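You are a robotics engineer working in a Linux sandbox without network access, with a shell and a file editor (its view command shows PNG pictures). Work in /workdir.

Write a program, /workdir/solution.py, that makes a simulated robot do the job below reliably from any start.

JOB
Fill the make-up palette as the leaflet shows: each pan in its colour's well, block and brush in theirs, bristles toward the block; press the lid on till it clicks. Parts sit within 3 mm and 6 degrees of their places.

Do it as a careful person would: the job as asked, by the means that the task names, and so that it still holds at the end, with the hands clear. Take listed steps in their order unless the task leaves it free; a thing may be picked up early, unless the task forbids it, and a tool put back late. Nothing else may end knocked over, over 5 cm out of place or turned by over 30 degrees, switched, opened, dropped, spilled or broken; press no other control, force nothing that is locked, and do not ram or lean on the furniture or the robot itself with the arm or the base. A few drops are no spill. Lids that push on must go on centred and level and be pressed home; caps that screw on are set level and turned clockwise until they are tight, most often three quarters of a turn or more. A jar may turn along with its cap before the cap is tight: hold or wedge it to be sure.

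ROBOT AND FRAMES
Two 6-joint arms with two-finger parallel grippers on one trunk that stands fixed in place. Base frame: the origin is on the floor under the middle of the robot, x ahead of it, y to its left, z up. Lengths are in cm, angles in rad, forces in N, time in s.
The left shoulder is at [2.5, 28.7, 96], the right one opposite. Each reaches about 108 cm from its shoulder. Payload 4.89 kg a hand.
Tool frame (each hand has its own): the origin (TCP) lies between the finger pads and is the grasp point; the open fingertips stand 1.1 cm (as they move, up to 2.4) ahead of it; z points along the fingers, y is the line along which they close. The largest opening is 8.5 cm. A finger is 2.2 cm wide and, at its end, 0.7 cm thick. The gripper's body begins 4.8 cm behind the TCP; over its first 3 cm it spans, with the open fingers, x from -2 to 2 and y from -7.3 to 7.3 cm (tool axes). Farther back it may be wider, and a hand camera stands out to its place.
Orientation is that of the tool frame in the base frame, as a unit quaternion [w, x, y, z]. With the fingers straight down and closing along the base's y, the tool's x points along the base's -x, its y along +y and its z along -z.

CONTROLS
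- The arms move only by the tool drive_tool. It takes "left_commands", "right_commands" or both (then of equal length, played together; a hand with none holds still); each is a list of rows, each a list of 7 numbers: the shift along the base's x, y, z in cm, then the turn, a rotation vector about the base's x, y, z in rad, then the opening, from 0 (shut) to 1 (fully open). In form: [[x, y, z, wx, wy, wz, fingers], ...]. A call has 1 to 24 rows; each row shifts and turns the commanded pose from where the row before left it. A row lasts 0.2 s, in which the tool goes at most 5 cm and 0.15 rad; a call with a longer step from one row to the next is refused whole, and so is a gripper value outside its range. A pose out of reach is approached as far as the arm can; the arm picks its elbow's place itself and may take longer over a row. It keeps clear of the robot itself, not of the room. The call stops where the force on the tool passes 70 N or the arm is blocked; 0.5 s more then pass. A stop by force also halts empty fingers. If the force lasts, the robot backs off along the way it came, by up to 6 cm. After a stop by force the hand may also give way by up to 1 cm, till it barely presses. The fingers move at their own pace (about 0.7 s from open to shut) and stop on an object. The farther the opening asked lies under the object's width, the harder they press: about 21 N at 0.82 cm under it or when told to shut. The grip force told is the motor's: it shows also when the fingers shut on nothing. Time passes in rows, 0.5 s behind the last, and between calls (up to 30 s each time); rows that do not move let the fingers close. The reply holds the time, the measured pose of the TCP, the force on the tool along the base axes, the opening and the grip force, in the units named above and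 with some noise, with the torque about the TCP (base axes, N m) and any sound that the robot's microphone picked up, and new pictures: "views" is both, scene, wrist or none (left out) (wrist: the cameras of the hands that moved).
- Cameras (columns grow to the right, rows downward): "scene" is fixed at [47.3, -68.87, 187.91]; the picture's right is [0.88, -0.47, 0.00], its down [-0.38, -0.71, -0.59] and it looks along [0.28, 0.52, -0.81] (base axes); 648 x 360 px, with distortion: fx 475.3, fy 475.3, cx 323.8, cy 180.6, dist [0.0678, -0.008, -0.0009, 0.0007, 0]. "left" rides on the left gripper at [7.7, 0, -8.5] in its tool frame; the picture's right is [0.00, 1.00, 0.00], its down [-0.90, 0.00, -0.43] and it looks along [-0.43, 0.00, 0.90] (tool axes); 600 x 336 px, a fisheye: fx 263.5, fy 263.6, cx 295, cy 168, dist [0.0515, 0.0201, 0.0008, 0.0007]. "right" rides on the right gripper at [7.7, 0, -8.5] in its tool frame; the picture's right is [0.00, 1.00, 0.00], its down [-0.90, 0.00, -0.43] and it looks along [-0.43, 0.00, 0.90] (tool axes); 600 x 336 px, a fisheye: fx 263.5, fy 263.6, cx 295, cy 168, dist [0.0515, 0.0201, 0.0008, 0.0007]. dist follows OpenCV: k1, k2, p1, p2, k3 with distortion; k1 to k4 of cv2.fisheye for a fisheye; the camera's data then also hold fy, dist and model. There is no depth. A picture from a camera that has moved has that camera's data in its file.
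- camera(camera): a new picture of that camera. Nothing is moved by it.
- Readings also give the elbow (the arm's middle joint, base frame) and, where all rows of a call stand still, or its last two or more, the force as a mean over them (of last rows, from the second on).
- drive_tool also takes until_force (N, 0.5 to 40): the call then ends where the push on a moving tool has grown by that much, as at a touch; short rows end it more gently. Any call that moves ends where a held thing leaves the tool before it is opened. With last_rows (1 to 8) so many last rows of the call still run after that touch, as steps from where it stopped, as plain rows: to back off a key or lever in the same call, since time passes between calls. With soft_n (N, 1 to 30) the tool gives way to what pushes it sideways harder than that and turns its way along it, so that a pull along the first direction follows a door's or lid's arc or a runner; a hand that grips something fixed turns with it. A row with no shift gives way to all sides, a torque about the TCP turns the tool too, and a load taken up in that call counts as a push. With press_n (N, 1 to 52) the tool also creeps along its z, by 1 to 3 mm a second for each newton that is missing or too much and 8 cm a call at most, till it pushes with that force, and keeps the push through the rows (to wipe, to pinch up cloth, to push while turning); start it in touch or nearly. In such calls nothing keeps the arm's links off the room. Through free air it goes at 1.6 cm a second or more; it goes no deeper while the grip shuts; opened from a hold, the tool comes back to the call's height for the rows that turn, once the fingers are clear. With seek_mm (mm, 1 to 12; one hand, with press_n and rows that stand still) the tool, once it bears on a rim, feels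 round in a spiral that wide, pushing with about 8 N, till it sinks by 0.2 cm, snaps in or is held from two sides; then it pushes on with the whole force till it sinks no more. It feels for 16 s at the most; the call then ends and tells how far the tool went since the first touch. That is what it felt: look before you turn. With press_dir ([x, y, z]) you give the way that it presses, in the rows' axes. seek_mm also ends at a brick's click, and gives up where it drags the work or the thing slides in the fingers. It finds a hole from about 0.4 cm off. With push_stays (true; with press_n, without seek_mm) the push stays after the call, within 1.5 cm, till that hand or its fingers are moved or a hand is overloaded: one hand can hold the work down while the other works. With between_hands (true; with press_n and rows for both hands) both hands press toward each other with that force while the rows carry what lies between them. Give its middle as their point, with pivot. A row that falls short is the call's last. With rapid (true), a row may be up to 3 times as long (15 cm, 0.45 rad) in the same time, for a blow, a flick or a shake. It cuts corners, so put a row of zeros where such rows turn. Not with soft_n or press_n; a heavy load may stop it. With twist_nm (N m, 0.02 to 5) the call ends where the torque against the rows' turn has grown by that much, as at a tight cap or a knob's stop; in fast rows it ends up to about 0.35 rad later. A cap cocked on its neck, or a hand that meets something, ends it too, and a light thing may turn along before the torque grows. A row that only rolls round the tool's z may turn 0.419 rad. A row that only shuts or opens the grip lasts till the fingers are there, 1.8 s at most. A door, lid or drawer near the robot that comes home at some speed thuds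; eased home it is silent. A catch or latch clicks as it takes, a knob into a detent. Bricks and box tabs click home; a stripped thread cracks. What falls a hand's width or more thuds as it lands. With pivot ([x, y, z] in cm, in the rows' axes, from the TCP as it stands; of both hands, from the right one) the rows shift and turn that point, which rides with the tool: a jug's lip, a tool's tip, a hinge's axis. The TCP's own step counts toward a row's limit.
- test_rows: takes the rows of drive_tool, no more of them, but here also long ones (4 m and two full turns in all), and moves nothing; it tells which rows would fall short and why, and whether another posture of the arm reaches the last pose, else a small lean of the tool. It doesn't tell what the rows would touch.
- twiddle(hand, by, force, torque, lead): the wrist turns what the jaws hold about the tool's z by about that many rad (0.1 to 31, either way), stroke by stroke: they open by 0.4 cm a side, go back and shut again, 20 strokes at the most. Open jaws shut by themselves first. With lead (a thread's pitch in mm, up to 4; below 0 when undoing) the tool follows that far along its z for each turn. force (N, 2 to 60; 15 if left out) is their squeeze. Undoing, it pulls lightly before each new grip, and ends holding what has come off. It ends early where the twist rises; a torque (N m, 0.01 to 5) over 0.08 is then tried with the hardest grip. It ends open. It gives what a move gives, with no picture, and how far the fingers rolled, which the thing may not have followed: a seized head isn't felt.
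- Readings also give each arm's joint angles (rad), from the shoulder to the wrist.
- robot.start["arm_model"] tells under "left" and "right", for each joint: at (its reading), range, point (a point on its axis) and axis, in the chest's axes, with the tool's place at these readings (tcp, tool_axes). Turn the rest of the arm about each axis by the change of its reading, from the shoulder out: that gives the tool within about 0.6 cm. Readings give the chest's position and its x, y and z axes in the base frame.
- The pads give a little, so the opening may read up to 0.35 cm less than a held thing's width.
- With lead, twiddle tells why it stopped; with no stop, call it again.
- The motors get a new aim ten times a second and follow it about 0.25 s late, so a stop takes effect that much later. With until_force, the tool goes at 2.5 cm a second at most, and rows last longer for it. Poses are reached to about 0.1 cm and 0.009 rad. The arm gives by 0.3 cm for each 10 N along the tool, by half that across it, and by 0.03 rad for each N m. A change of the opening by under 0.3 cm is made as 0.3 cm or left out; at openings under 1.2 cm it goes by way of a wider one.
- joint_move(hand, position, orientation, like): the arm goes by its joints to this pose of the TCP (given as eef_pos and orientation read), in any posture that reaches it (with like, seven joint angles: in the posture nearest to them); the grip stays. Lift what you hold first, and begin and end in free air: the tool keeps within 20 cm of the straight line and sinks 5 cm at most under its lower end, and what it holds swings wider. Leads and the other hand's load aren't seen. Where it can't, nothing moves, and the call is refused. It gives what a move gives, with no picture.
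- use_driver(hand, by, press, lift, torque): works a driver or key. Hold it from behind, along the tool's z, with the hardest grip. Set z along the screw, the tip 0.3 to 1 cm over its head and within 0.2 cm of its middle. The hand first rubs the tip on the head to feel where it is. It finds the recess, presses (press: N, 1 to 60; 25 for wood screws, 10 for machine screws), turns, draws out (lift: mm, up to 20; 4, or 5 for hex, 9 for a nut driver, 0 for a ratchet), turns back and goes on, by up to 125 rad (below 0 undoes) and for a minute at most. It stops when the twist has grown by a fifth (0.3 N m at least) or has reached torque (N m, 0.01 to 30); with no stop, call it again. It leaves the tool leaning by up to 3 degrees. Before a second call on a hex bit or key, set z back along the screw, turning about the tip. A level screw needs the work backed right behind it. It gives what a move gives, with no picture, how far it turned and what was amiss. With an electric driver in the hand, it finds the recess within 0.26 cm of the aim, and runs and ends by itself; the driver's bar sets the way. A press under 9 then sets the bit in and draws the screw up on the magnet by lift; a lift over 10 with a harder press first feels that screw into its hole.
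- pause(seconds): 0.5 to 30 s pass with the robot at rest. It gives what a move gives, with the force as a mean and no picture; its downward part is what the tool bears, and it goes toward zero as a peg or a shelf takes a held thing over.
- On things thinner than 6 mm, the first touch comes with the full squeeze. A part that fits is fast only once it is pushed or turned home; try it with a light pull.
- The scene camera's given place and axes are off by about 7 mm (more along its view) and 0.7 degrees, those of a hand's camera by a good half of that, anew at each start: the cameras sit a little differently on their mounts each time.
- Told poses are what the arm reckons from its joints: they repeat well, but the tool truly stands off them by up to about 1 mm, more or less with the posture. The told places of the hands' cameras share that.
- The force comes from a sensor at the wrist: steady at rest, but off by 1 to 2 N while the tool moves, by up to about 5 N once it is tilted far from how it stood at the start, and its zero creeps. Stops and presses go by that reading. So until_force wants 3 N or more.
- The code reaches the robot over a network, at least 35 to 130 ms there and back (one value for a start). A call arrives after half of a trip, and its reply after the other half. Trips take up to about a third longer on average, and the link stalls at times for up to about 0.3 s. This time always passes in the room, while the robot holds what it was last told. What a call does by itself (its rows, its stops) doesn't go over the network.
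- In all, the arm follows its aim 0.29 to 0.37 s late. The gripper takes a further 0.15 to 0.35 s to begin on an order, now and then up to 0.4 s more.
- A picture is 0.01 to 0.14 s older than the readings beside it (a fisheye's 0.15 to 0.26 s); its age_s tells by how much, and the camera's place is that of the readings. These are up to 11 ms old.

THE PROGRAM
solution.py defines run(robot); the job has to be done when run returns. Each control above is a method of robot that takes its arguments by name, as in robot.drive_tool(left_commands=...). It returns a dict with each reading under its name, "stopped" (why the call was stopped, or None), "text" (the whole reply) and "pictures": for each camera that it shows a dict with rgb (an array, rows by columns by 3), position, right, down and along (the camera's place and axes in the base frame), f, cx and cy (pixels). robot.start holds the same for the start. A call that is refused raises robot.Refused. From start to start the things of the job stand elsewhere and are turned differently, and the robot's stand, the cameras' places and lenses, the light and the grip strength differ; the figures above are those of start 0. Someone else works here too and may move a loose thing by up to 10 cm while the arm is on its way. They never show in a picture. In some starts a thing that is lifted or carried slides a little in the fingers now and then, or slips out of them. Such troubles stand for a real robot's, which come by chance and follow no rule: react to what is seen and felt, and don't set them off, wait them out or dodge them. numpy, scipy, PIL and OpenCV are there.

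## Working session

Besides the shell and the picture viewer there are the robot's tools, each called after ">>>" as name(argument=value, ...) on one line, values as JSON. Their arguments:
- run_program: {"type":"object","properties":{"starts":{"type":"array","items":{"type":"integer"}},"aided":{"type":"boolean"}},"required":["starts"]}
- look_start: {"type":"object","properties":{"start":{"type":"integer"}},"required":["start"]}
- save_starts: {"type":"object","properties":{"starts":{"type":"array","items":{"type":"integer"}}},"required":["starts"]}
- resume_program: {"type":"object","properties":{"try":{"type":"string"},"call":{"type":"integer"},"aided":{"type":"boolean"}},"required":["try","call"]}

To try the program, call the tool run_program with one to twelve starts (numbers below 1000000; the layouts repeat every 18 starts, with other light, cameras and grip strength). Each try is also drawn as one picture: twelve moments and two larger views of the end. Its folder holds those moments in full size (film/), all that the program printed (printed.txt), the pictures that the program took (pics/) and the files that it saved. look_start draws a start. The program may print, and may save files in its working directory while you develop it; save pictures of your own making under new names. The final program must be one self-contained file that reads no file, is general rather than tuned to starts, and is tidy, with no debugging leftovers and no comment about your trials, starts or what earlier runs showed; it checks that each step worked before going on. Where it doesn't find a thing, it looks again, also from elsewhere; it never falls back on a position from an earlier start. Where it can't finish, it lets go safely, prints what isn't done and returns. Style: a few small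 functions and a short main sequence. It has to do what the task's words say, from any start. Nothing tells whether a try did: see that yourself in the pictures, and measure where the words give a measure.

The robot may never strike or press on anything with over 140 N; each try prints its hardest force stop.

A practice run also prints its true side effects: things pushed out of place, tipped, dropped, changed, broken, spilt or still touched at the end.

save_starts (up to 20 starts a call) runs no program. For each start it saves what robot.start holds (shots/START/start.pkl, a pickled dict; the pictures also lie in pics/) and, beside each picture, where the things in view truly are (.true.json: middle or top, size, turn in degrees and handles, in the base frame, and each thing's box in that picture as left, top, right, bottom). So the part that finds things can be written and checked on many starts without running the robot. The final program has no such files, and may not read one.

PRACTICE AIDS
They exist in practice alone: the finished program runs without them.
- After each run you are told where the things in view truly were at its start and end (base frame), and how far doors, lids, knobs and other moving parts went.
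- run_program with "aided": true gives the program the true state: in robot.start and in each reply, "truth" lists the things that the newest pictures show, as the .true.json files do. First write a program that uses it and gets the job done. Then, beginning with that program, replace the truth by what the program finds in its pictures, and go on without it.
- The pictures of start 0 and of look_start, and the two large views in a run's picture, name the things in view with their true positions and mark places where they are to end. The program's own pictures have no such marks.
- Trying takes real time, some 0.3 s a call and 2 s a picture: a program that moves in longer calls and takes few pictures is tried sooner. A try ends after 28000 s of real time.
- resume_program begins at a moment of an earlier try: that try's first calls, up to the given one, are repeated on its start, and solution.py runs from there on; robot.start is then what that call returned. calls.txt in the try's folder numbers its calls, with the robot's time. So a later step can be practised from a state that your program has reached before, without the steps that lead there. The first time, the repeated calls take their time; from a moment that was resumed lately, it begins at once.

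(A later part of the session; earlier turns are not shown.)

```bash
cd /workdir/src; cat c_scene.py d_arm.py
```

```text
# ---------------------------------------------------------------- the table top

class Scene:
    """Where each thing was last seen, and what is already in its place."""

    def __init__(self):
        self.height, self.poses, self.sightings, self.seated = USUAL_TABLE, {}, {}, set()
        self.spots, self.toppled = np.zeros((0, 3)), set()

    def seat(self, name):
        return self.poses['case'] @ flat(*SEAT[name])

    def missing(self):
        return [name for name in PARTS if name not in self.seated]

    def on_case(self, name):
        """Whether a thing lies on the case, wholly or in part, without being in its place."""
        under = grid(*np.array(SIZE[name][:2]) / 2, 0.5)
        return name in self.poses.keys() - self.seated and self.within(apply(self.poses[name], under), ['case'], -0.2).any()

    def roof(self):
        """A height that nothing but the leaflet stands above."""
        lid = self.poses.get('lid', flat(0, 0, self.height))
        return apply(lid, grid(12, 7.5, 1.5) + (0, 0, HANDLE_TOP))[..., 2].max()

    def off_seat(self, name, pose):
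        """How far (cm) and by what angle a pose is from the thing's place."""
        offset = inverse(self.seat(name)) @ pose
        return np.linalg.norm(offset[:3, 3]), max(abs(wrap(yaw_of(offset), SAME_AFTER[name])), lean_of(offset))

    def within(self, points, names, margin=0.0):
        hit = np.zeros(points.shape[:-1], bool)
        for name in self.poses.keys() & names:
            local = apply(inverse(self.poses[name]), points)
            if name == 'leaflet':
                hit |= (local[..., 0] > 0.5) & (np.abs(local[..., 1]) < LEAFLET_HALF_WIDTH + 0.3 * local[..., 0] - 1)
            else:
                hit |= outside(local, np.array(SIZE[name]) / 2) < margin
        return hit

    def support(self, point):
        """The height of what a part lies on there."""
        for names, rise in ((TRAYS, TRAY_FLOOR), (['lid'], SIZE['lid'][2])):
            if self.within(point, names):
                return self.height + rise
        return self.height

    def model(self, name, load=()):
        """A thing's edges without those that the seated parts, the trays' walls or the hand's load hide."""
        if name == 'case':
            parts = [(self.seat(part), np.add(SIZE[part], 0.1)) for part in self.seated - {'lid'}]
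            return unhidden(case_model(self.seated), parts + list(load))
        walls = [(self.poses[tray] @ flat(*place, 0), size) for tray in self.poses.keys() & TRAYS for place, size in WALLS]
        return unhidden(MODEL[name], walls) if name == 'brush' else MODEL[name]

    def obstacles(self, name, points):
        """How far points are from one thing. Heights are better known than places, so they count more."""
        pose = self.seat(name) if name in self.seated else self.poses[name]
        local = apply(inverse(pose), points)
        if name == 'leaflet':
            front = local[:, 2] * np.tan(np.radians(LEAFLET_LEAN)) - local[:, 0]
            return np.maximum(front, np.abs(local[:, 1]) - LEAFLET_HALF_WIDTH) - 0.3

        def box(half, top, centre=(0, 0)):
            return np.maximum(outside(local, half, centre), 3 * (local[:, 2] - top))

        half, top = np.array(SIZE[name]) / 2, SIZE[name][2]
        if name in TRAYS:
            rim = outside(local, half - 1.5) - 1.5
            wall = np.maximum(np.abs(rim + TRAY_WALL / 2) - TRAY_WALL / 2, 3 * (local[:, 2] - top))
            return np.minimum(wall, box(half, TRAY_FLOOR - 0.1))
        if name == 'case':
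            return np.min([box(half, top - 0.15)] + [box(PEG_HALF, PEG_TOP, peg) for peg in PEGS], axis=0)
        if name == 'lid':
            return np.minimum(box(half, top), box(HANDLE_HALF, HANDLE_TOP))
        if name == 'brush':
            return box((BRISTLE_TIP / 2 + half[0] / 2, half[1]), top, (BRISTLE_TIP / 2 - half[0] / 2, 0))
        return box(half, top)

    def clearance(self, points, but=None):
        """The least distance from points to the table or to anything on it, except one thing."""
        gaps = [self.obstacles(name, points).min() for name in self.poses if name != but]
        return min(gaps + [3 * (points[:, 2].min() - self.height + 0.1)])

    def find_fixtures(self, views):
        """The leaflet, the trays and the bare spots of table where a thing can be put down."""
        case = self.poses['case'][:3, 3]

        def area(shift, half, height, step=0.25):
            points = plane(case + (*shift, 0), half, self.height + height, step)
            return points, self.within(points, ['case'], 0.3)

        self.keep('leaflet', *search_leaflet(views, *area((12, 0), (14, 45), 0)), least=0.25)
        for name, side in zip(TRAYS, (1, -1)):
            score, pose = search_tray(views, *area((-3, 28 * side), (30, 27), 1))
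            self.keep(name, score, fit(views, pose, tray_model, (0.8, 0.4, 0.2))[0], least=0.4)
        points, _ = area((-10, 0), (24, 45), 0, 1)
        bare = np.max([(np.abs(warmth(view.colours(points)) - 1.05) < 0.45) & view.sees(points) for view in views], axis=0)
        self.spots = points[::2, ::2][minimum_filter(bare, 11, mode='constant')[::2, ::2]]

    def keep(self, name, score, pose, least):
        log('keep', name, f'{score:.2f}', pstr(pose), terr(name, pose))  # dev
        if score >= least:
            self.poses[name] = pose
        return score >= least

    def find_lid(self, views):
        """Tells whether one of the views shows the lid lying flat on the table."""
        for view in views:
            (_, _, pose), = candidates([view], view.spot(self.height), (20, 29), ['lid'], self.off_table)
            pose, share = fit([view], pose, lid_model, (1, 0.5, 0.3, 0.15))
            if self.keep('lid', share, pose, least=0.7):
                return True
        return False

    def off_table(self, points):
        return self.within(points, ['leaflet', 'case'])

    def find_fallen(self, views, names):
        """Look for things that lie on the case, at any height and lean, and note those that the views agree on."""
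        def skip(points):
            low = points[0, 0, 2] < self.height + 2.7
            return ~self.within(points, ['case'], 12 if names == ['lid'] else 2) | self.within(points, self.seated, -0.8) & low

        sightings = [sighting for rise in np.arange(0.4, 2.9, 0.4)
                     for sighting in candidates(views, self.poses['case'][:3, 3] + (0, 0, rise), (19, 19), names, skip)]
        least = {name: 0.5 if name == 'brush' else 0.68 for name in names}
        for name, score, pose in sorted(sightings, key=lambda sighting: -sighting[1])[:6 * len(names)]:
            if score > 0.2:
                reaches = (1.2, 0.8) * (name == 'lid') + (0.6, 0.4, 0.2, 0.1)
                pose, share = fit(views, pose, MODEL[name], reaches, UNROLLED if name == 'brush' else SPACE)
                coloured = name == 'lid' or sum(shows(view, pose, name) for view in views) >= 2
                if coloured and share > 0.5: log(' fallen', name, f'{score:.2f} {share:.2f}', pstr(pose), terr(name, pose))  # dev
                if coloured and share > least[name]:
                    self.poses[name], least[name] = pose, share

    def rest(self, name, view, pose):
        """Slide a pose along the line of sight until the part lies on what is beneath it."""
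        point = apply(pose, (0, 0, mark(name)))
        ray = (view.eye() - point) / (view.eye() - point)[2]
        return flat(*ray * (self.support(point) - pose[2, 3])) @ pose

    def find_parts(self, views, half, names):
        """Note where the views show these parts, up to `half` from their middles. Gives the scores of those shown."""
        sighted = {name: [] for name in names}
        for view in views:
            for name, score, pose in candidates([view], view.spot(self.height + TRAY_FLOOR / 2), half, names, self.off_table):
                if score > 0.15:
                    pose, share = self.refit(name, view, self.rest(name, view, pose))
                    known = name in self.poses and distance(pose, self.poses[name]) < 1.5
                    score *= share * plainness(view, pose, name) * (0.3 if wooden(view, pose, name) else 1)
                    sighted[name].append((score + 0.15 * known, view, pose))
        found = {}
        for name, sightings in sighted.items():
            score, _, pose = max(sightings, key=lambda sighting: sighting[0], default=(0, 0, 0))
            if score > (0.35 if name in self.poses or name == 'white' else 0.2):
                self.note(name, pose, [view for _, view, other in sightings if distance(other, pose) < 1.5])
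                found[name] = score
            log(' part', name, f'{score:.2f}', *((pstr(self.poses[name]), terr(name, self.poses[name])) if name in found else ('-',)))  # dev
            DEV['score'] = {**DEV.get('score', {}), name: score}  # dev
        return found

    def refit(self, name, view, pose, load=()):
        """The better of two fits: one that looks far for the edges and one that doesn't stray to a neighbour's."""
        model = self.model(name, load)
        return max((fit([view], pose, model, reaches) for reaches in ((0.8, 0.4, 0.2, 0.1), (0.35, 0.2, 0.1))),
                   key=lambda result: result[1])

    def follow(self, name, view, load=()):
        """Refit a thing to a picture. Tells whether it is still about where it was."""
        pose, share = self.refit(name, view, self.poses[name], load)
        log(' follow', name, f'{share:.2f}', mstr(inverse(self.poses[name]) @ pose), terr(name, pose))  # dev
        found = share > {'lid': 0.55, 'brush': 0.4}.get(name, 0.7) and (name not in PARTS or shows(view, pose, name))
        if found:
            self.poses[name] = pose
        return found

    def sits(self, name, views):
        """Whether pictures show a part in its place. Where a pale part's edges aren't clear, what was felt counts."""
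        doubt = LEVEL if len(views) == 1 else UNROLLED if name == 'brush' else SPACE
        pose, share = fit(views, self.seat(name), MODEL[name], (0.4, 0.2, 0.1), doubt)
        off, angle = self.off_seat(name, pose)
        log(' sits', name, f'{share:.2f} {off:.2f} {angle:.1f}', [int(shows(v, self.seat(name), name)) for v in views], mstr(inverse(self.seat(name)) @ pose), terr(name, self.seat(name)))  # dev
        close = off < {'block': 0.5, 'brush': 0.25}.get(name, 0.33) and angle < 6.5
        placed = close if share > 0.6 else name in self.seated - {'brush'}
        return placed and any(shows(view, self.seat(name), name) for view in views)

    def note(self, name, pose, views):
        """Fit a part to these views and to earlier ones; two of them tell whether it lies flat."""
        earlier = self.sightings.get(name, []) if name in self.poses and distance(pose, self.poses[name]) < 1.5 else []
        self.sightings[name] = (earlier + views)[-3:]
        self.poses[name] = pose
        if len(self.sightings[name]) > 1:
            free, share = fit(self.sightings[name], pose, MODEL[name], (0.6, 0.4, 0.2, 0.1), SPACE)
            if share > 0.8 and name != 'brush' and (lean_of(free) > 12 or abs(free[2, 3] - pose[2, 3]) > 0.6):
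                self.poses[name] = free

    def forget(self, name):
        self.poses.pop(name, None)
        self.sightings.pop(name, None)
        self.seated.discard(name)
        self.toppled.discard(name)


def plainness(view, pose, name):
    """The share of a pan's or the block's top that has one colour, shading aside; an empty well has a dot in it."""
    if name == 'brush':
        return float(shows(view, pose, name))
    if name in PANS and colour_name(face_colour(view, pose, SIZE[name][2])) != name:
        return 0
    points = grid(*[0.36 * SIZE[name][0]] * 2, 0.1).reshape(-1, 3) + (0, 0, SIZE[name][2])
    face = np.log(view.colours(apply(pose, points)))
    face -= points @ np.linalg.lstsq(points, face, rcond=None)[0]
    return np.mean(np.abs(face - np.median(face, axis=0)).max(-1) < 0.33) ** 2


def wooden(view, pose, name):
    """Whether what looks like the beige pan or the block is bare table, which is a little greener."""
    red, green, blue = face_colour(view, pose, SIZE[name][2])
    return name in ('beige', 'block') and green ** 2 > 1.16 * red * blue


def shows(view, pose, name):
    """Whether a picture has the part's colours at this pose; for the brush, a dark handle and a golden ferrule."""
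    if name == 'brush':
        handle = view.colours(apply(pose, grid(2, 0.45, 0.15) + (0, 0, 0.9)))
        ferrule = view.colours(apply(pose, grid(0.6, 0, 0.1) + (3.3, 0, 0.8)))
        return np.percentile(handle.mean(-1), 15) < 0.55 and np.median(warmth(handle)) < 0.7 < warmth(ferrule).max() - 0.6
    return plainness(view, pose, name) > 0.62 and likeness(face_colour(view, pose, SIZE[name][2]), name) > 0.08
# ------------------------------------------------------------------- the arms

DOWN = turn('y', 180)
FULL_OPENING = 8.52
HEADROOM = 1.25


class Trouble(Exception):
    """A step didn't work as meant."""


def tool_axes(yaw, tilt, roll=0):
    """Fingers down; tilted, they point along `yaw` and the camera sinks."""
    return turn('ZYX', (yaw, -tilt, roll)) @ DOWN


@cache
def hand_points(gap):
    """Points on the fingers, the knuckles, the body and the camera, in the tool frame."""
    tip, sides = tip_length(gap), (-1, 1)
    fingers = [(x, side * (gap / 2 + share * thick), tip - back)
               for back, thick in ((0, 0.7), (0.4, 0.8), (0.8, 0.9), (1.4, 1.1), (3, 1.7), (4.5, 3.2))
               for x in np.linspace(-1.1, 1.1, 5) for share in (0, 0.5, 1) for side in sides]
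    knuckles = [(2 * x, side * (6.35 + 0.11 * gap), z) for x in sides for side in sides for z in (-5.5, -7.8)]
    body = [(4.2 * np.cos(a), 4.2 * np.sin(a), z) for a in np.arange(8) * np.pi / 4 for z in (-7, -14, -22)]
    camera = [(x, y, -7.3) for x in (6, 9.5) for y in (-2, 0, 2)]
    return np.array(fingers + knuckles + body + camera)


def raised(pose, by):
    return flat(0, 0, by) @ pose


class Arm:
    def __init__(self, robot, side, scene):
        self.robot, self.side, self.scene = robot, side, scene
        self.reading, self.opening, self.partner = robot.start, 1.0, None
        self.mount, self.white, self.clicked = np.eye(4), 200, False
        self.camera = inverse(self.pose()) @ View(robot.start['pictures'][side]).told
        model = robot.start['arm_model'][side]
        points, axes = np.array(model['point']), np.array(model['axis'])

        def link(one, other, axis):
            return np.linalg.norm(np.cross(points[one] - points[other], axes[axis]))

        self.shoulder = points[0] + robot.start['chest position']
        self.span, self.wrist = link(3, 1, 1) + link(4, 3, 1), link(5, 6, 6)
        self.offset, self.hand = (points[5] - points[0]) @ axes[1], abs((model['tcp'] - points[5]) @ axes[6])
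        self.outward = 1 if side == 'left' else -1

    def pose(self):
        w, x, y, z = self.reading[self.side + '_orientation']
        return frame(self.reading[self.side + '_eef_pos'], Rotation.from_quat((x, y, z, w)).as_matrix())

    def gap(self):
        return self.reading[self.side + '_finger_gap']

    def holds(self, width):
        return width - 0.7 < self.gap() < width + 0.25 and self.reading[self.side + '_finger_force'] > 1

    def heading(self, pose):
        x, y, _ = pose[:3, 3] - self.hand * pose[:3, 2] - self.shoulder
        return np.degrees(np.arctan2(y, x) - np.arcsin(self.offset / max(np.hypot(x, y), 20)))

    def reaches(self, pose):
        """Whether the arm gets there without stretching out fully or winding up its wrist."""
        heading = self.heading(pose)
        elbow_axis = np.array([-np.sin(np.radians(heading)), np.cos(np.radians(heading)), 0])
        wrist = np.cross(pose[:3, 2], elbow_axis)
        wrist /= np.linalg.norm(wrist)
        arm = pose[:3, 3] - self.hand * pose[:3, 2] - self.wrist * wrist - self.offset * elbow_axis - self.shoulder
        return np.linalg.norm(arm) < self.span - 1.3 and abs(wrap(yaw_of(pose @ frame(axes=DOWN)) - heading)) < 150

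    def angles(self, pose):
        """Yaw, tilt and roll, with the yaw counted the way that the wrist winds."""
        yaw, pitch, roll = Rotation.from_matrix(pose[:3, :3] @ DOWN).as_euler('ZYX', degrees=True)
        return np.array([self.heading(pose) + wrap(yaw - self.heading(pose)), -pitch, roll])

    def line(self, start, end, step=4.5):
        """Poses from one to another, a row apart."""
        first, last = (np.r_[pose[:3, 3], self.angles(pose)] for pose in (start, end))
        count = int(max(np.linalg.norm((last - first)[:3]) / step, np.linalg.norm((last - first)[3:]) / 7.5)) + 1
        return [frame(row[:3], tool_axes(*row[3:])) for row in np.linspace(first, last, count + 1)[1:]]

    def drive(self, poses, rest=0, picture=False, **options):
        """Go through poses, a row each, then stand for `rest` rows. Gives why it stopped early, or None."""
        rows = []
        for before, after in zip([self.pose()] + poses, poses):
            spin = Rotation.from_matrix(after[:3, :3] @ before[:3, :3].T).as_rotvec()
            rows.append([*(after - before)[:3, 3].tolist(), *spin.tolist(), self.opening])
        rows += [[0, 0, 0, 0, 0, 0, self.opening]] * rest
        for first in range(0, len(rows), 24):
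            if picture and first + 24 >= len(rows):
                options['views'] = 'wrist'
            try:
                self.reading = self.robot.drive_tool(**{self.side + '_commands': rows[first:first + 24]}, **options)
            except self.robot.Refused as refusal:
                raise Trouble(f'the {self.side} hand refused a move: {refusal}') from refusal
            self.clicked |= any(sound in str(self.reading.get('heard')) for sound in ('click', 'snap'))
            if self.reading['stopped']:
                return self.reading['stopped']

    def set_gap(self, gap):
        self.opening = float(min(gap / FULL_OPENING, 1))
        self.drive([], rest=1)

    def view(self):
        return View(self.reading['pictures'][self.side], self.mount, self.white, self.pose(), self.gap())

    def lifted(self, pose, height):
        """The pose, raised if need be until the hand is that far above all things."""
        lowest = apply(pose, hand_points(self.gap()))[:, 2].min()
        return raised(pose, max(self.scene.roof() + height - lowest, 0))

    def route(self, goal, height):
        """Up, across and down; nearer to the robot where the leaflet is in the way."""
        start, hand = self.pose(), hand_points(max(self.gap(), self.opening * FULL_OPENING))
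        ends = [self.lifted(pose, height) for pose in (start, goal)]
        for back in (0, 6, 12, 18):
            corners = [start, ends[0]] + [flat(-back, 0, 0) @ pose for pose in ends] + [ends[1], goal]
            poses = [pose for one, other in zip(corners, corners[1:]) if not np.allclose(one, other)
                     for pose in self.line(one, other)]
            points = np.vstack([apply(pose, hand) for pose in poses + [goal]])
            clear = 'leaflet' not in self.scene.poses or self.scene.obstacles('leaflet', points).min() > 0
            if clear and all(self.reaches(pose) for pose in poses[1:-1]):
                break
        return poses

    def go(self, goal, height=HEADROOM, picture=False):
        self.partner.park()
        return self.travel(goal, height, picture)

    def travel(self, goal, height=HEADROOM, picture=False):
        """Go to a pose over everything on the table and check that the hand got there."""
        for _ in range(2):
            stopped = self.drive(self.route(goal, height), rest=3 * picture, picture=picture)
            if stopped:
                raise Trouble(f'the {self.side} hand was stopped: {stopped}')
            error = inverse(goal) @ self.pose()
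            if np.linalg.norm(error[:3, 3]) < 0.5 and np.linalg.norm(error[:3, :3] - np.eye(3)) < 0.06:
                return self.view() if picture else None
            log('short', self.side, mstr(error), self.angles(goal).round(), goal[:3, 3].round(1))  # dev
        raise Trouble(f'the {self.side} hand fell short')

    def vantage(self, point, away, yaw=0, tilt=0):
        """A free pose from which the camera looks at a point, as near to this yaw and tilt as there is."""
        hand = hand_points(FULL_OPENING)
        choices = itertools.product(range(-60, 61, 15), range(0, 50, 5), (0, 3, 6, 10))
        for swing, more, farther in sorted(choices, key=lambda choice: abs(choice[0]) / 2 + choice[1] + 2 * choice[2]):
            axes = tool_axes(yaw + swing, tilt + more)
            pose = frame(point - axes @ apply(self.camera, (0, 0, away + farther)), axes)
            points = apply(pose, hand)
            if self.reaches(pose) and points[:, 2].min() > self.scene.height + 4.2 and self.scene.clearance(points) > 1:
                return pose
        raise Trouble(f'the {self.side} hand has no view of {np.round(point[:2])}')

    def look(self, point, away, yaw=0, tilt=0):
        self.opening = 1.0
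        return self.go(self.vantage(np.asarray(point), away, yaw, tilt), picture=True)

    def park(self):
        goal = frame((48, 42 * self.outward, self.scene.height + 22), tool_axes(0, 0))
        if distance(self.pose(), goal) > 3:
            self.travel(goal)

    def lower(self, goal, force, step):
        """Move slowly to a pose. Tells whether the hand met something first."""
        return bool(self.drive(self.line(self.pose(), goal, step), until_force=force))

    def rub(self, over, inner, outer):
        """From a touch, press lightly and go round a spiral about a pose, so that a held thing finds its opening."""
        centre = raised(over, self.pose()[2, 3] - over[2, 3] - 0.12)
        radii = np.sqrt(np.linspace(inner ** 2, outer ** 2, round(440 * (outer ** 2 - inner ** 2)) + 2))
        self.drive([centre] + [frame(turn('z', 4500 * r)[:, 0] * r) @ centre for r in radii] + [centre])
```

```bash
cd /workdir/src; cat e_plan.py f_steps.py
```

```text
# ------------------------------------------------------------------- planning

# `tool` is the tool in the thing's frame once it is held, `skew` how the thing turns as the fingers shut,
# `deeper` how much farther down the fingers should go if nothing stops them, `tip` how it is turned to be put down.
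Grip = namedtuple('Grip', 'tool skew width opening deeper cost tip', defaults=[np.eye(4)])
Stance = namedtuple('Stance', 'cost arm grip pose')
Move = namedtuple('Move', 'cost arm name grip source target final')
HOVER, POISE = 3.2, 2.0  # how far above a thing the empty hand stops to look, and above its target a held thing
BRUSH_LENGTH = BRISTLE_TIP + SIZE['brush'][0] / 2


def make_grips(yaw, centre, height, width, cost, twist=0, roll=0, tilts=range(0, 41, 5)):
    """One way to hold a thing, at all tilts. The fingertips' lowest corner is at `height`."""
    spread = width / np.cos(np.radians(twist)) + 2.2 * abs(np.tan(np.radians(twist))) + 0.02 * abs(roll)
    deeper = 0.25 * (0.8 < height < 1)
    height += (spread / 2 + 0.7) * abs(np.sin(np.radians(roll)))
    skew = frame((*centre, 0.6), turn('ZX', (twist, roll))) @ flat(-centre[0], -centre[1], -0.6)
    for tilt, play in itertools.product(tilts, (1.3, 0.9, 0.5)):
        axes, corner = tool_axes(0, tilt), np.array([0.026 * tilt - 1.1, 0, height])
        tool = flat(*centre, 0, yaw) @ frame(corner - axes @ (1.1, 0, tip_length(width)), axes)
        strain = 0.02 * tilt + 0.05 * max(tilt - 20, 0) + 0.06 * abs(twist) + 0.45 * abs(roll)
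        yield Grip(tool, skew, width, spread + play, deeper, cost + strain + {1.3: 0, 0.9: 0.3, 0.5: 1.8}[play])


@cache
def grips(name, purpose):
    """The ways to hold a thing, easiest first: to 'seat' it, to 'shift' it, or to 'roll' it off its side."""
    width = SIZE[name][1]
    if purpose == 'roll':
        return [grip._replace(tip=frame((0, 0, 0.74), turn('x', -68 * side)) @ flat(0, 0, -0.5)) for side in (1, -1)
                for grip in make_grips(90 * side, (1.1, -0.73 * side), 0.17, BRUSH_LENGTH, 0, tilts=[10])]
    if name == 'lid':
        ways = [(0, (0, 0), 2.6, 2 * HANDLE_HALF[1], 0)]
    elif name == 'brush' and purpose == 'seat':
        ways = [(yaw, (0.43, 0), 0.2, width, 0) for yaw in (0, 180)]
    elif name == 'brush':
        ways = [(yaw, (along, 0), 0.2, width, 0.3 * abs(along), twist, roll) for yaw in (0, 180)
                for along in np.arange(-2, 3) * 0.65 for twist in (-35, -20, 0, 20, 35) for roll in (-15, 0, 15)]
        ways += [(yaw, (along, 0), 0.9, width, 3 + abs(along)) for yaw in (0, 180) for along in (-1.3, 0, 1.3)]
        ways += [(90 * side, (1.1, aside * side), 0.2, BRUSH_LENGTH, 2.5 + 2 * abs(aside))
                 for side in (1, -1) for aside in (-0.5, 0, 0.35, 0.7)]
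    elif purpose == 'seat':
        ways = [(0, (0, 0), 0.58, width, 0), (0, (0, 0), 0.95, width, 4 if name in PANS else 1.5)]
    else:
        ways = [(0, (along, 0), height, width, 2 * abs(along) + 4 * (height > 0.9), twist)
                for along in (-0.7, 0, 0.7) for height in (0.3, 0.95) for twist in (-20, 0, 20)]
    return sorted((grip for way in ways for grip in make_grips(*way)), key=lambda grip: grip.cost)


def variants(name, pose):
    return [pose @ flat(0, 0, 0, yaw) for yaw in range(0, 360, SAME_AFTER[name])]


def cheapest(options):
    return min(filter(None, options), key=lambda option: option.cost, default=None)


def finger_room(scene, name, tool, grip, opening):
    """The hand's least distance from other things, with the fingers open and shut."""
    return scene.clearance(apply(tool, np.vstack([hand_points(opening), hand_points(grip.width)])), but=name)


def stance(arm, name, pose, grip, taking, banned=()):
    """How the arm best takes the thing at a pose with this grip, or lets it go there."""
    options = []
    for variant in variants(name, pose):
        tool = variant @ grip.skew @ grip.tool if taking else variant @ grip.tool
        tried = any(np.abs(tool - other).max() < 0.2 for other in banned)
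        if not tried and arm.reaches(tool) and arm.reaches(raised(tool, HOVER)):
            room = finger_room(arm.scene, name, tool, grip, grip.opening if taking else grip.width + 0.5)
            if room > -0.15:
                winding = abs(arm.angles(tool)[0] - arm.heading(tool)) / 200
                options.append(Stance(np.interp(room, (-0.15, 0.05, 0.5), (12, 2.7, 0)) + winding, arm, grip, variant))
    return cheapest(options)


def direct(name, pose, endings, banned=()):
    """The best single move from a pose into the thing's place."""
    best = None
    for end in endings:
        if not best or end.cost + end.grip.cost < best.cost:
            start = stance(end.arm, name, pose, end.grip, True, banned)
            if start:
                move = Move(end.grip.cost + start.cost + end.cost, end.arm, name, end.grip, start.pose, end.pose, True)
                best = cheapest([best, move])
    return best


def bare_poses(arms, name):
    """Where a thing can be put down with room all round: the lid by the case, a part where both arms reach well."""
    scene, yaw = arms[0].scene, yaw_of(arms[0].scene.seat(name))
    if name == 'lid':
        under, wanted, anchors, turns = apply(flat(0, 0, 0, yaw), grid(12, 7.5, 1.5)), 2.5, [scene.poses['case'][:3, 3]], [0]
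    else:
        under, wanted, anchors, turns = np.zeros(3), 6, [arm.shoulder for arm in arms], range(0, SAME_AFTER[name], 30)
    points = scene.spots[:, None] + under.reshape(-1, 3)
    room = np.min([scene.obstacles(other, points.reshape(-1, 3)) for other in scene.poses if other != name], axis=0)
    stretch = np.max([np.linalg.norm(scene.spots[:, :2] - anchor[:2], axis=1) for anchor in anchors], axis=0)
    spot = scene.spots[np.argmin(stretch + 12 * np.maximum(wanted - room.reshape(points.shape[:2]).min(1), 0))]
    return [flat(*spot, yaw + more) for more in turns]


def relay(arms, name, endings, banned, purpose='shift'):
    """The best move to a bare spot from where a second move ends in the thing's place."""
    scene, stops, best = arms[0].scene, bare_poses(arms, name), None
    onward = [1.5 + getattr(direct(name, stop, endings), 'cost', 20) for stop in stops]
    for grip, arm in itertools.product(grips(name, purpose), arms):
        if best and grip.cost + min(onward) > best.cost:
            break
        start = stance(arm, name, scene.poses[name], grip, True, banned)
        for stop, later in zip(stops, onward):
            end = start and stance(arm, name, stop @ grip.tip, grip, False)
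            if end:
                cost = grip.cost + start.cost + end.cost + later
                best = cheapest([best, Move(cost, arm, name, grip, start.pose, end.pose, False)])
    return best


def plan(arms, name, banned):
    """The next move of a thing: into its place, or to a spot from where that is easier."""
    scene = arms[0].scene
    endings = [end for grip in grips(name, 'seat') for arm in arms
               if (end := stance(arm, name, scene.seat(name), grip, False))]
    best, easiest = None, min((end.cost + end.grip.cost for end in endings), default=0)
    if lean_of(scene.poses[name]) < 12 and not scene.on_case(name):
        if name in scene.toppled:
            best = relay(arms, name, endings, banned, 'roll')
        else:
            best = direct(name, scene.poses[name], endings, banned)
    if not best or best.final and best.cost > easiest + 2 and name != 'lid':
        best = cheapest([best, relay(arms, name, endings, banned)])
    if not best:
        raise Trouble(f'no way to take the {name}')
    return best
# ---------------------------------------------------------------------- looking

def middle(pose):
    return pose[:3, 3].copy()


def locate_case(robot, arm):
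    """Find the case from afar, then from close by."""
    scene = arm.scene
    table = plane((85, 5), (30, 45), scene.height + PLATE_TOP, 0.3)
    score, pose = search_case(View(robot.camera(camera='scene')['pictures']['scene']), table, range(-180, 180, 3))
    for centre in [middle(pose)] * int(score > 0.45) + [(80, y, scene.height) for y in (10, -10, 30)]:
        view = arm.look(centre, 26)
        score, pose = search_case(view, plane(centre, (26, 26), scene.height + PLATE_TOP, 0.25), range(-180, 180, 3))
        pose, share = fit([view], pose, case_model(), (0.8, 0.5, 0.3, 0.2), SPACE)
        log('case', f'{score:.2f} {share:.2f}', pstr(pose), terr('case', pose))  # dev
        if share > 0.7:
            scene.poses['case'] = flat(*middle(pose), yaw_of(pose))
            scene.height = pose[2, 3]
            return
    raise Trouble('the case is not to be seen')


def feel_height(arms):
    """Touch the case's plate between its wells, which tells the table's height."""
    scene = arms[0].scene
    spot = apply(scene.poses['case'], (-2.8, 2.2 * np.sign(np.sin(np.radians(yaw_of(scene.poses['case'])))), PLATE_TOP))
    for arm, grip in itertools.product(arms, make_grips(0, (0, 0), 0, 0, 0)):
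        high, low = (raised(flat(*spot) @ grip.tool, by) for by in (3, -2.5))
        if arm.reaches(high) and arm.reaches(low):
            arm.opening = 0.0
            arm.go(high)
            felt = arm.lower(low, 4, 0.15)
            arm.drive([], rest=2)
            height = apply(arm.pose(), hand_points(0))[:, 2].min() - PLATE_TOP
            log('height', height, scene.height, arm.side, arm.angles(low).round(), arm.reading[arm.side + '_contact_force'])  # dev
            arm.drive([raised(arm.pose(), 3)])
            if felt and height < scene.height + 2.5:
                scene.height = scene.poses['case'][2, 3] = height
                return
            break
    raise Trouble('the case was not felt where it was seen')


def overlook(arm, closely=False):
    """Pictures of this arm's side of the table."""
    near = ((8, 20), (8, 35), (-3, 36), (-16, 35), (-16, 20), (-3, 20)) if closely else ()
    views = []
    for ahead, aside in ((-12, 27), (5, 27)) + near:
        with suppress(Trouble):
            point = middle(arm.scene.poses['case']) + (ahead, aside * arm.outward, 0)
            views.append(arm.look(point, *((18, 0, 15) if (ahead, aside) in near else (27,))))
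    return views


def tune_camera(arm):
    """Learn how the hand's camera sits, and the colour of the light, from far and near pictures of the empty case."""
    scene, views, close = arm.scene, overlook(arm), []
    for yaw, tilt in ((-50, 0), (0, 25), (50, 0), (25, 15), (-25, 15), (0, 0)):
        close.append(arm.look(middle(scene.poses['case']), 20, yaw * arm.outward, tilt))
        if len(close) >= 3:
            mount, case, agreeing = calibrate(views + close, scene.poses['case'])
            log('mount', arm.side, mstr(mount), pstr(case), terr('case', case), len(agreeing))  # dev
            if len(agreeing) >= 4 and close[-1] in agreeing:
                arm.mount, scene.poses['case'] = mount, case
                arm.white = plate_colour([view for view in close if view in agreeing], case)
                return
    raise Trouble(f'the {arm.side} camera could not be tuned')


def set_up(robot, arms):
    """Measure the table and the cameras against the case; begin anew if the case is moved meanwhile."""
    for _ in range(5):
        try:
            locate_case(robot, arms[0])
            feel_height(arms)
            for arm in arms:
                tune_camera(arm)
            return
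        except Trouble as trouble:
            print(f'Once more: {trouble}.')
            log('TROUBLE', trouble)  # dev
    raise Trouble('the table could not be measured')


def find_case(arm):
    """Look at the case from above, and around for it if it has been moved. Gives the last view."""
    scene = arm.scene
    for away in (22, 30, 24, 33, 22):
        last = scene.poses['case']
        view = arm.look(middle(last), away)
        if scene.follow('case', view):
            return view
        around = plane(middle(last), (28, 28), scene.height + PLATE_TOP, 0.25)
        score, pose = search_case(view, around, yaw_of(last) + np.arange(-60, 61, 2))
        log('case', f'{score:.2f}', pstr(pose), terr('case', pose))  # dev
        if score > 0.3:
            scene.poses['case'] = pose
    raise Trouble('the case is not to be seen')


def circle_case(arm):
    """Pictures of the case from three sides, matched to each other."""
    scene = arm.scene
    views = [find_case(arm)]
    case = scene.poses['case']
    for yaw in (-50, 50):
        view = arm.look(middle(case), 22, yaw, 10)
        if not scene.follow('case', view):
            raise Trouble('the case is not where it was')
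        view.mount = inverse(view.told) @ case @ inverse(scene.poses['case']) @ view.told @ view.mount
        views.append(view)
        scene.poses['case'] = case
    return views


def survey(arms, closely):
    """Look over the whole table anew: which parts sit in the case, and where everything else lies."""
    scene = arms[0].scene
    around = circle_case(arms[0])
    views = [arms[0].look(middle(scene.poses['case']) - (17, 0, 0), 27)] + around
    views += overlook(arms[0], closely) + overlook(arms[1], closely)
    scene.find_fixtures(views)
    if not scene.find_lid(views):
        scene.find_fallen(views[:4], ['lid'])
    if not scene.on_case('lid'):
        scene.seated = {name for name in PARTS if scene.sits(name, around)}
        for name in scene.missing():
            scene.forget(name)
        scores = scene.find_parts(views, (20, 29), scene.missing())
        scene.find_fallen(around, [name for name in scene.missing() if scores.get(name, 0) < 0.5])


# ------------------------------------------------------------ taking and placing

def nearest(name, pose, other):
    """Of the poses that look alike, the one most like another."""
    return min(variants(name, pose), key=lambda variant: np.abs(variant - other)[:3, :3].sum())


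def aim(move):
    """Hover over the thing and look at it closely, else from above. Gives its pose, or None if the grip no longer fits."""
    arm, name, grip, scene = move.arm, move.name, move.grip, move.arm.scene
    near = [other for other in scene.missing()
            if other in scene.poses and distance(scene.poses[other], move.source) < 6 and not scene.on_case(other)]

    def hover():
        arm.opening = min(grip.opening / FULL_OPENING, 1)
        return arm.go(raised(move.source @ grip.skew @ grip.tool, HOVER), picture=True)

    def seen(view):
        return name in scene.find_parts([view], (11, 11), near) or scene.follow(name, view)

    def room(source):
        return finger_room(scene, name, source @ grip.skew @ grip.tool, grip, grip.opening)

    if not seen(hover()):
        if not seen(arm.look(middle(move.source), 20)):
            raise Trouble(f'the {name} is not where it was')
        hover()
    source = nearest(name, scene.poses[name], move.source)
    change = np.abs(source - move.source)
    log(' aim', mstr(inverse(move.source) @ source), f'room {room(source):.2f}')  # dev
    fits = room(source) > min(room(move.source) - 0.1, 0.05)
    return source if fits and change.max() < 0.8 and change[:3, :3].max() < 0.2 else None


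def take(move, source, banned):
    """Go down round the thing and shut the fingers. Gives its pose in the tool's frame."""
    arm, grip = move.arm, move.grip
    tool = source @ grip.skew @ grip.tool
    arm.drive(arm.line(arm.pose(), raised(tool, 1.5), 1), rest=1)
    arm.lower(raised(tool, -grip.deeper), 4, 0.25)
    log(' down', mstr(inverse(tool) @ arm.pose()), bool(arm.reading['stopped']), arm.reading[arm.side + '_contact_force'])  # dev
    if arm.pose()[2, 3] < tool[2, 3] + 0.25:
        arm.set_gap(grip.width - 0.9)
        log(' gap', arm.gap(), arm.reading[arm.side + '_finger_force'], arm.reading[arm.side + '_contact_force'])  # dev
        if arm.holds(grip.width):
            held = inverse(grip.tool)
            held[[0, 2], 3] = (inverse(arm.pose()) @ source @ grip.skew)[[0, 2], 3]
            return held
        arm.set_gap(grip.opening)
    banned.append(tool)
    arm.drive([raised(arm.pose(), HOVER)])
    raise Trouble(f'the fingers did not get round the {move.name}')


def in_hand(view, name, held):
    """The thing's pose in the tool's frame; it may have slid along the pads or turned between them."""
    doubt = IN_FINGERS * (1, 1, 8 if name == 'lid' else 1, 1, 1, 1)
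    pose, share = fit([view], view.tool @ held, held_model(name), (0.5, 0.3, 0.15, 0.1), doubt)
    log(' held', f'{share:.2f}', mstr(inverse(view.tool @ held) @ pose), terr(name, pose), 'gap', view.gap)  # dev
    return inverse(view.tool) @ pose if share > 0.5 else held


def check_hold(move):
    if not move.arm.holds(move.grip.width):
        raise Trouble(f'the {move.name} slipped out')


def touch_down(move, tool, start=None):
    """Lower the held thing till it meets something. Gives how far above a pose of the tool that was."""
    arm = move.arm
    if start:
        arm.drive(arm.line(arm.pose(), raised(tool, start), 1), rest=1)
    check_hold(move)
    arm.lower(raised(tool, -1), 4, 0.12)
    log(' in', mstr(flat(*-tool[:3, 3]) @ arm.pose() @ frame(axes=tool[:3, :3].T)), bool(arm.reading['stopped']), arm.reading[arm.side + '_contact_force'])  # dev
    check_hold(move)
    return arm.pose()[2, 3] - tool[2, 3]


def sink(move, tool):
    """Where the held thing rests on a rim, feel for the opening. Tells whether it is all the way down."""
    if move.arm.pose()[2, 3] - tool[2, 3] < RIM[move.name] - 0.28:
        return True
    for spiral in ((0.04, 0.2), (0.16, 0.35)):
        move.arm.rub(tool, *spiral)
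        if touch_down(move, tool) < RIM[move.name] - 0.16:
            return True
    return False


def insert(move, view, target, held):
    """Lower the held thing into its place. Gives whether it went in, and how it is thought to hang.

    One picture can't tell a slide down the pads from one along them; the height of the first touch does.
    """
    name = move.name
    tool = target @ inverse(in_hand(view, name, held))
    short = touch_down(move, tool, RIM[name] + 0.7)
    slide = short - (0.05 if name == 'brush' and short < 0.6 else RIM[name])
    if 0.12 < slide < 0.6:
        held = inverse(view.tool) @ raised(view.tool @ held, -slide)
        tool = target @ inverse(in_hand(view, name, held))
        touch_down(move, tool, RIM[name] + 0.4)
    return sink(move, tool) and (name != 'lid' or press_home(move.arm, tool)), held


def set_down(move, held):
    """Carry the thing over its target, look at both, and lower it. Gives the target."""
    arm, name, scene, target = move.arm, move.name, move.arm.scene, move.target
    for _ in range(3):
        sabotage(move, raised(target @ inverse(held), POISE))  # dev
        view = arm.go(raised(target @ inverse(held), POISE), HEADROOM + 1.5 * (name == 'lid'), picture=True)
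        check_hold(move)
        if not move.final:
            down = touch_down(move, target @ inverse(in_hand(view, name, held)), 1.2) < 0.9
        elif scene.follow('case', view, [(view.tool @ held, np.add(SIZE[name], 0.3))] * (name != 'lid')):
            target, arm.clicked = nearest(name, scene.seat(name), target), False
            down, held = insert(move, view, target, held)
        else:
            raise Trouble('the case is not where it was')
        if down:
            return target
    raise Trouble(f'the {name} does not go in')


def press_home(arm, tool):
    """Press the lid down till it clicks."""
    for force in (25, 38):
        arm.lower(raised(tool, -2), force, 0.15)
        log(' press', mstr(flat(*-tool[:3, 3]) @ arm.pose() @ frame(axes=tool[:3, :3].T)), arm.clicked, arm.reading[arm.side + '_contact_force'])  # dev
        if arm.clicked:
            return True
    return False


def let_go(arm, grip):
    arm.set_gap(grip.width + 0.5)
    arm.drive(arm.line(arm.pose(), raised(arm.pose(), HOVER), 1.2), rest=3, picture=True)
    return arm.view()


def put_back(move, tool):
    """Lay what the hand still holds down where it was taken from, or else right below."""
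    arm = move.arm
    if arm.holds(move.grip.width):
        with suppress(Trouble):
            arm.go(raised(tool, HOVER))
        arm.lower(raised(arm.pose(), -8), 4, 0.25)
    let_go(arm, move.grip)


def shift(arms, name, banned):
    """Make the thing's next move: into its place, or to where it is easier to take."""
    scene = arms[0].scene
    if name not in scene.poses:
        raise Trouble(f'the {name} is not to be seen')
    if name == 'brush' and not scene.on_case(name) and scene.poses[name][0, 3] < 75 and DEV.pop('topple', 0): scene.toppled.add(name)  # dev
    move = plan(arms, name, banned)
    log('MOVE', name, desc(move))  # dev
    source = aim(move)
    if source is None:
        return
    held = take(move, source, banned)
    taken_at, on_side = move.arm.pose(), name == 'brush' and 1.12 < move.arm.gap() < 1.3
    scene.forget(name)
    if on_side:
        scene.toppled.add(name)
        move = move._replace(target=source, final=False) if move.final else move
    try:
        scene.poses[name] = set_down(move, held) @ inverse(move.grip.tip)
    except Trouble:
        put_back(move, taken_at)
        scene.poses[name] = source
        raise
    view = let_go(move.arm, move.grip)
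    if move.final:
        scene.seated.add(name)
        if name != 'lid' and not (scene.follow('case', view) and scene.sits(name, [view])):
            raise Trouble(f'the {name} does not sit in its place')


def next_thing(scene, failures):
    """First whatever has fallen on the case, uppermost first; then the leaflet's order. What keeps failing waits."""
    def urgency(name):
        return failures[name] // 4, -scene.poses[name][2, 3] if scene.on_case(name) else 0

    if DEV.get('only'): return next((n for n in DEV['only'] if n not in scene.seated), 'done')  # dev
    return 'lid' if scene.on_case('lid') else min(scene.missing() or ['lid'], key=urgency)


def check_filled(arm):
    views = circle_case(arm)
    amiss = [name for name in PARTS if not arm.scene.sits(name, views)]
    if amiss:
        raise Trouble(f'not in place: {", ".join(amiss)}')


def fill(arms):
    """Move one thing after another. After any trouble the whole table is looked over."""
    scene, banned, failures, troubled = arms[0].scene, defaultdict(list), Counter(), True
    for _ in range(120):
        name = next_thing(scene, failures)
        if 'lid' in scene.seated or failures[name] >= 8:
            return
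        if name == 'done': return  # dev
        if sum(failures.values()) >= DEV.get('abort', 9): return log('NOTE abort')  # dev
        try:
            if troubled or name not in scene.poses:
                survey(arms, closely=bool(scene.sightings) and failures[name] % 2 == 0)
                name, troubled = next_thing(scene, failures), False
            elif name == 'lid' and not scene.on_case('lid'):
                check_filled(arms[0])
            shift(arms, name, banned[name])
        except Trouble as trouble:
            print(f'Once more: {trouble}.')
            log('TROUBLE', trouble)  # dev
            failures[name] += 1
            troubled = True


def run(robot):
    robot = Recorder(robot)  # dev
    scene = Scene()
    arms = [Arm(robot, side, scene) for side in ('left', 'right')]
    arms[0].partner, arms[1].partner = arms[1], arms[0]
    try:
        set_up(robot, arms)
        fill(arms)
    except Trouble as trouble:
        print(f'Stopped: {trouble}.')
    except Exception:  # dev
        log(traceback.format_exc()); print(traceback.format_exc())  # dev
    for arm in arms:
        with suppress(Trouble):
            arm.park()
    undone = [name for name in PARTS + ['lid'] if name not in scene.seated]
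    print('Not in place: ' + ', '.join(undone) if undone else 'The palette is filled and shut.')
```

```bash
cd /workdir; sed -i "s/^DROPS = .*/DROPS = {}; DEV.update(abort=9)/" src/dev.py; python3 mk.py; grep -n "^DROPS" solution.py; cat mk.py lg.py
```

```text
1544 lines
1526:DROPS = {}; DEV.update(abort=9)
import sys,glob,re
src='\n\n'.join(open(f).read() for f in sorted(glob.glob('/workdir/src/[a-z]_*.py')))
if 'final' in sys.argv: src=''.join(l for l in src.splitlines(True) if not l.rstrip().endswith('# dev'))
else: src+='\n\n'+open('/workdir/src/dev.py').read()
compile(src,'solution.py','exec'); open('/workdir/solution.py','w').write(src); print(len(src.splitlines()),'lines')
import sys,re,glob
def brief(f,pat=None):
    out=[];cur='';prev=''
    for l in open(f):
        m=re.match(r'\s*(\d+)\s+(\d+)s (.*)',l.rstrip())
        if not m: cur+=' '+l.strip()[:150]; continue
        n,t,x=m.groups(); x=x.strip(); w=x.split()[0]
        nums=re.findall(r'-?\d+\.?\d*',x)
        if w=='MOVE': out.append(cur); cur=f'{n} {t}s '+x[5:]
        elif w=='in': cur+=f' i{nums[2]}'
        elif w=='press': cur+=f' press{nums[2]}'
        elif w=='down' and abs(float(nums[2]))>.1: cur+=f' down{nums[2]}'
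        elif w=='gap' and nums[0] not in('2.81','1.0'): cur+=f' g{nums[0]}'
        elif w=='held' and (float(nums[0])<.7 or abs(float(nums[1]))>.25): cur+=f' h{nums[0]}/{nums[1]}'
        elif w=='follow' and (float(nums[0])<.78 or max(abs(float(nums[1])),abs(float(nums[2])))>.25): cur+=f' {x.split()[1]}:{nums[0]}/{nums[1]},{nums[2]}'
        elif w=='sits':
            many=x.count(',')>=2
            if '1' in x[x.index('['):x.index(']')] and (float(nums[1])>.22 or float(nums[2])>4 or float(nums[0])<.6) or not many and '[0]' in x: cur+=f' sits{"*"*many} {x.split()[1]} '+' '.join(nums[:3])+'[0]'*('[0]' in x)
        elif w in('TROUBLE','short','HEARD','Traceback','NOTE'): cur+=' !'+x.replace('TROUBLE ','').replace('the ','')[:(70 if w!='HEARD' else 14)].split(' right_')[0]
        elif w=='keep' and 'leaflet' in x: cur+=' [survey]'
        elif w=='part' and x.endswith('-') and prev!='aim?': cur+=' -'+x.split()[1]
    out.append(cur); out.append(f'end {n} {t}s')
    return [o for o in out if not pat or re.search(pat,o)]
if __name__=='__main__':
    for f in sorted(glob.glob(f'runs/{sys.argv[1]}/log.txt')):
        print('==',f); print('\n'.join(brief(f,sys.argv[2] if len(sys.argv)>2 else None)))
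```

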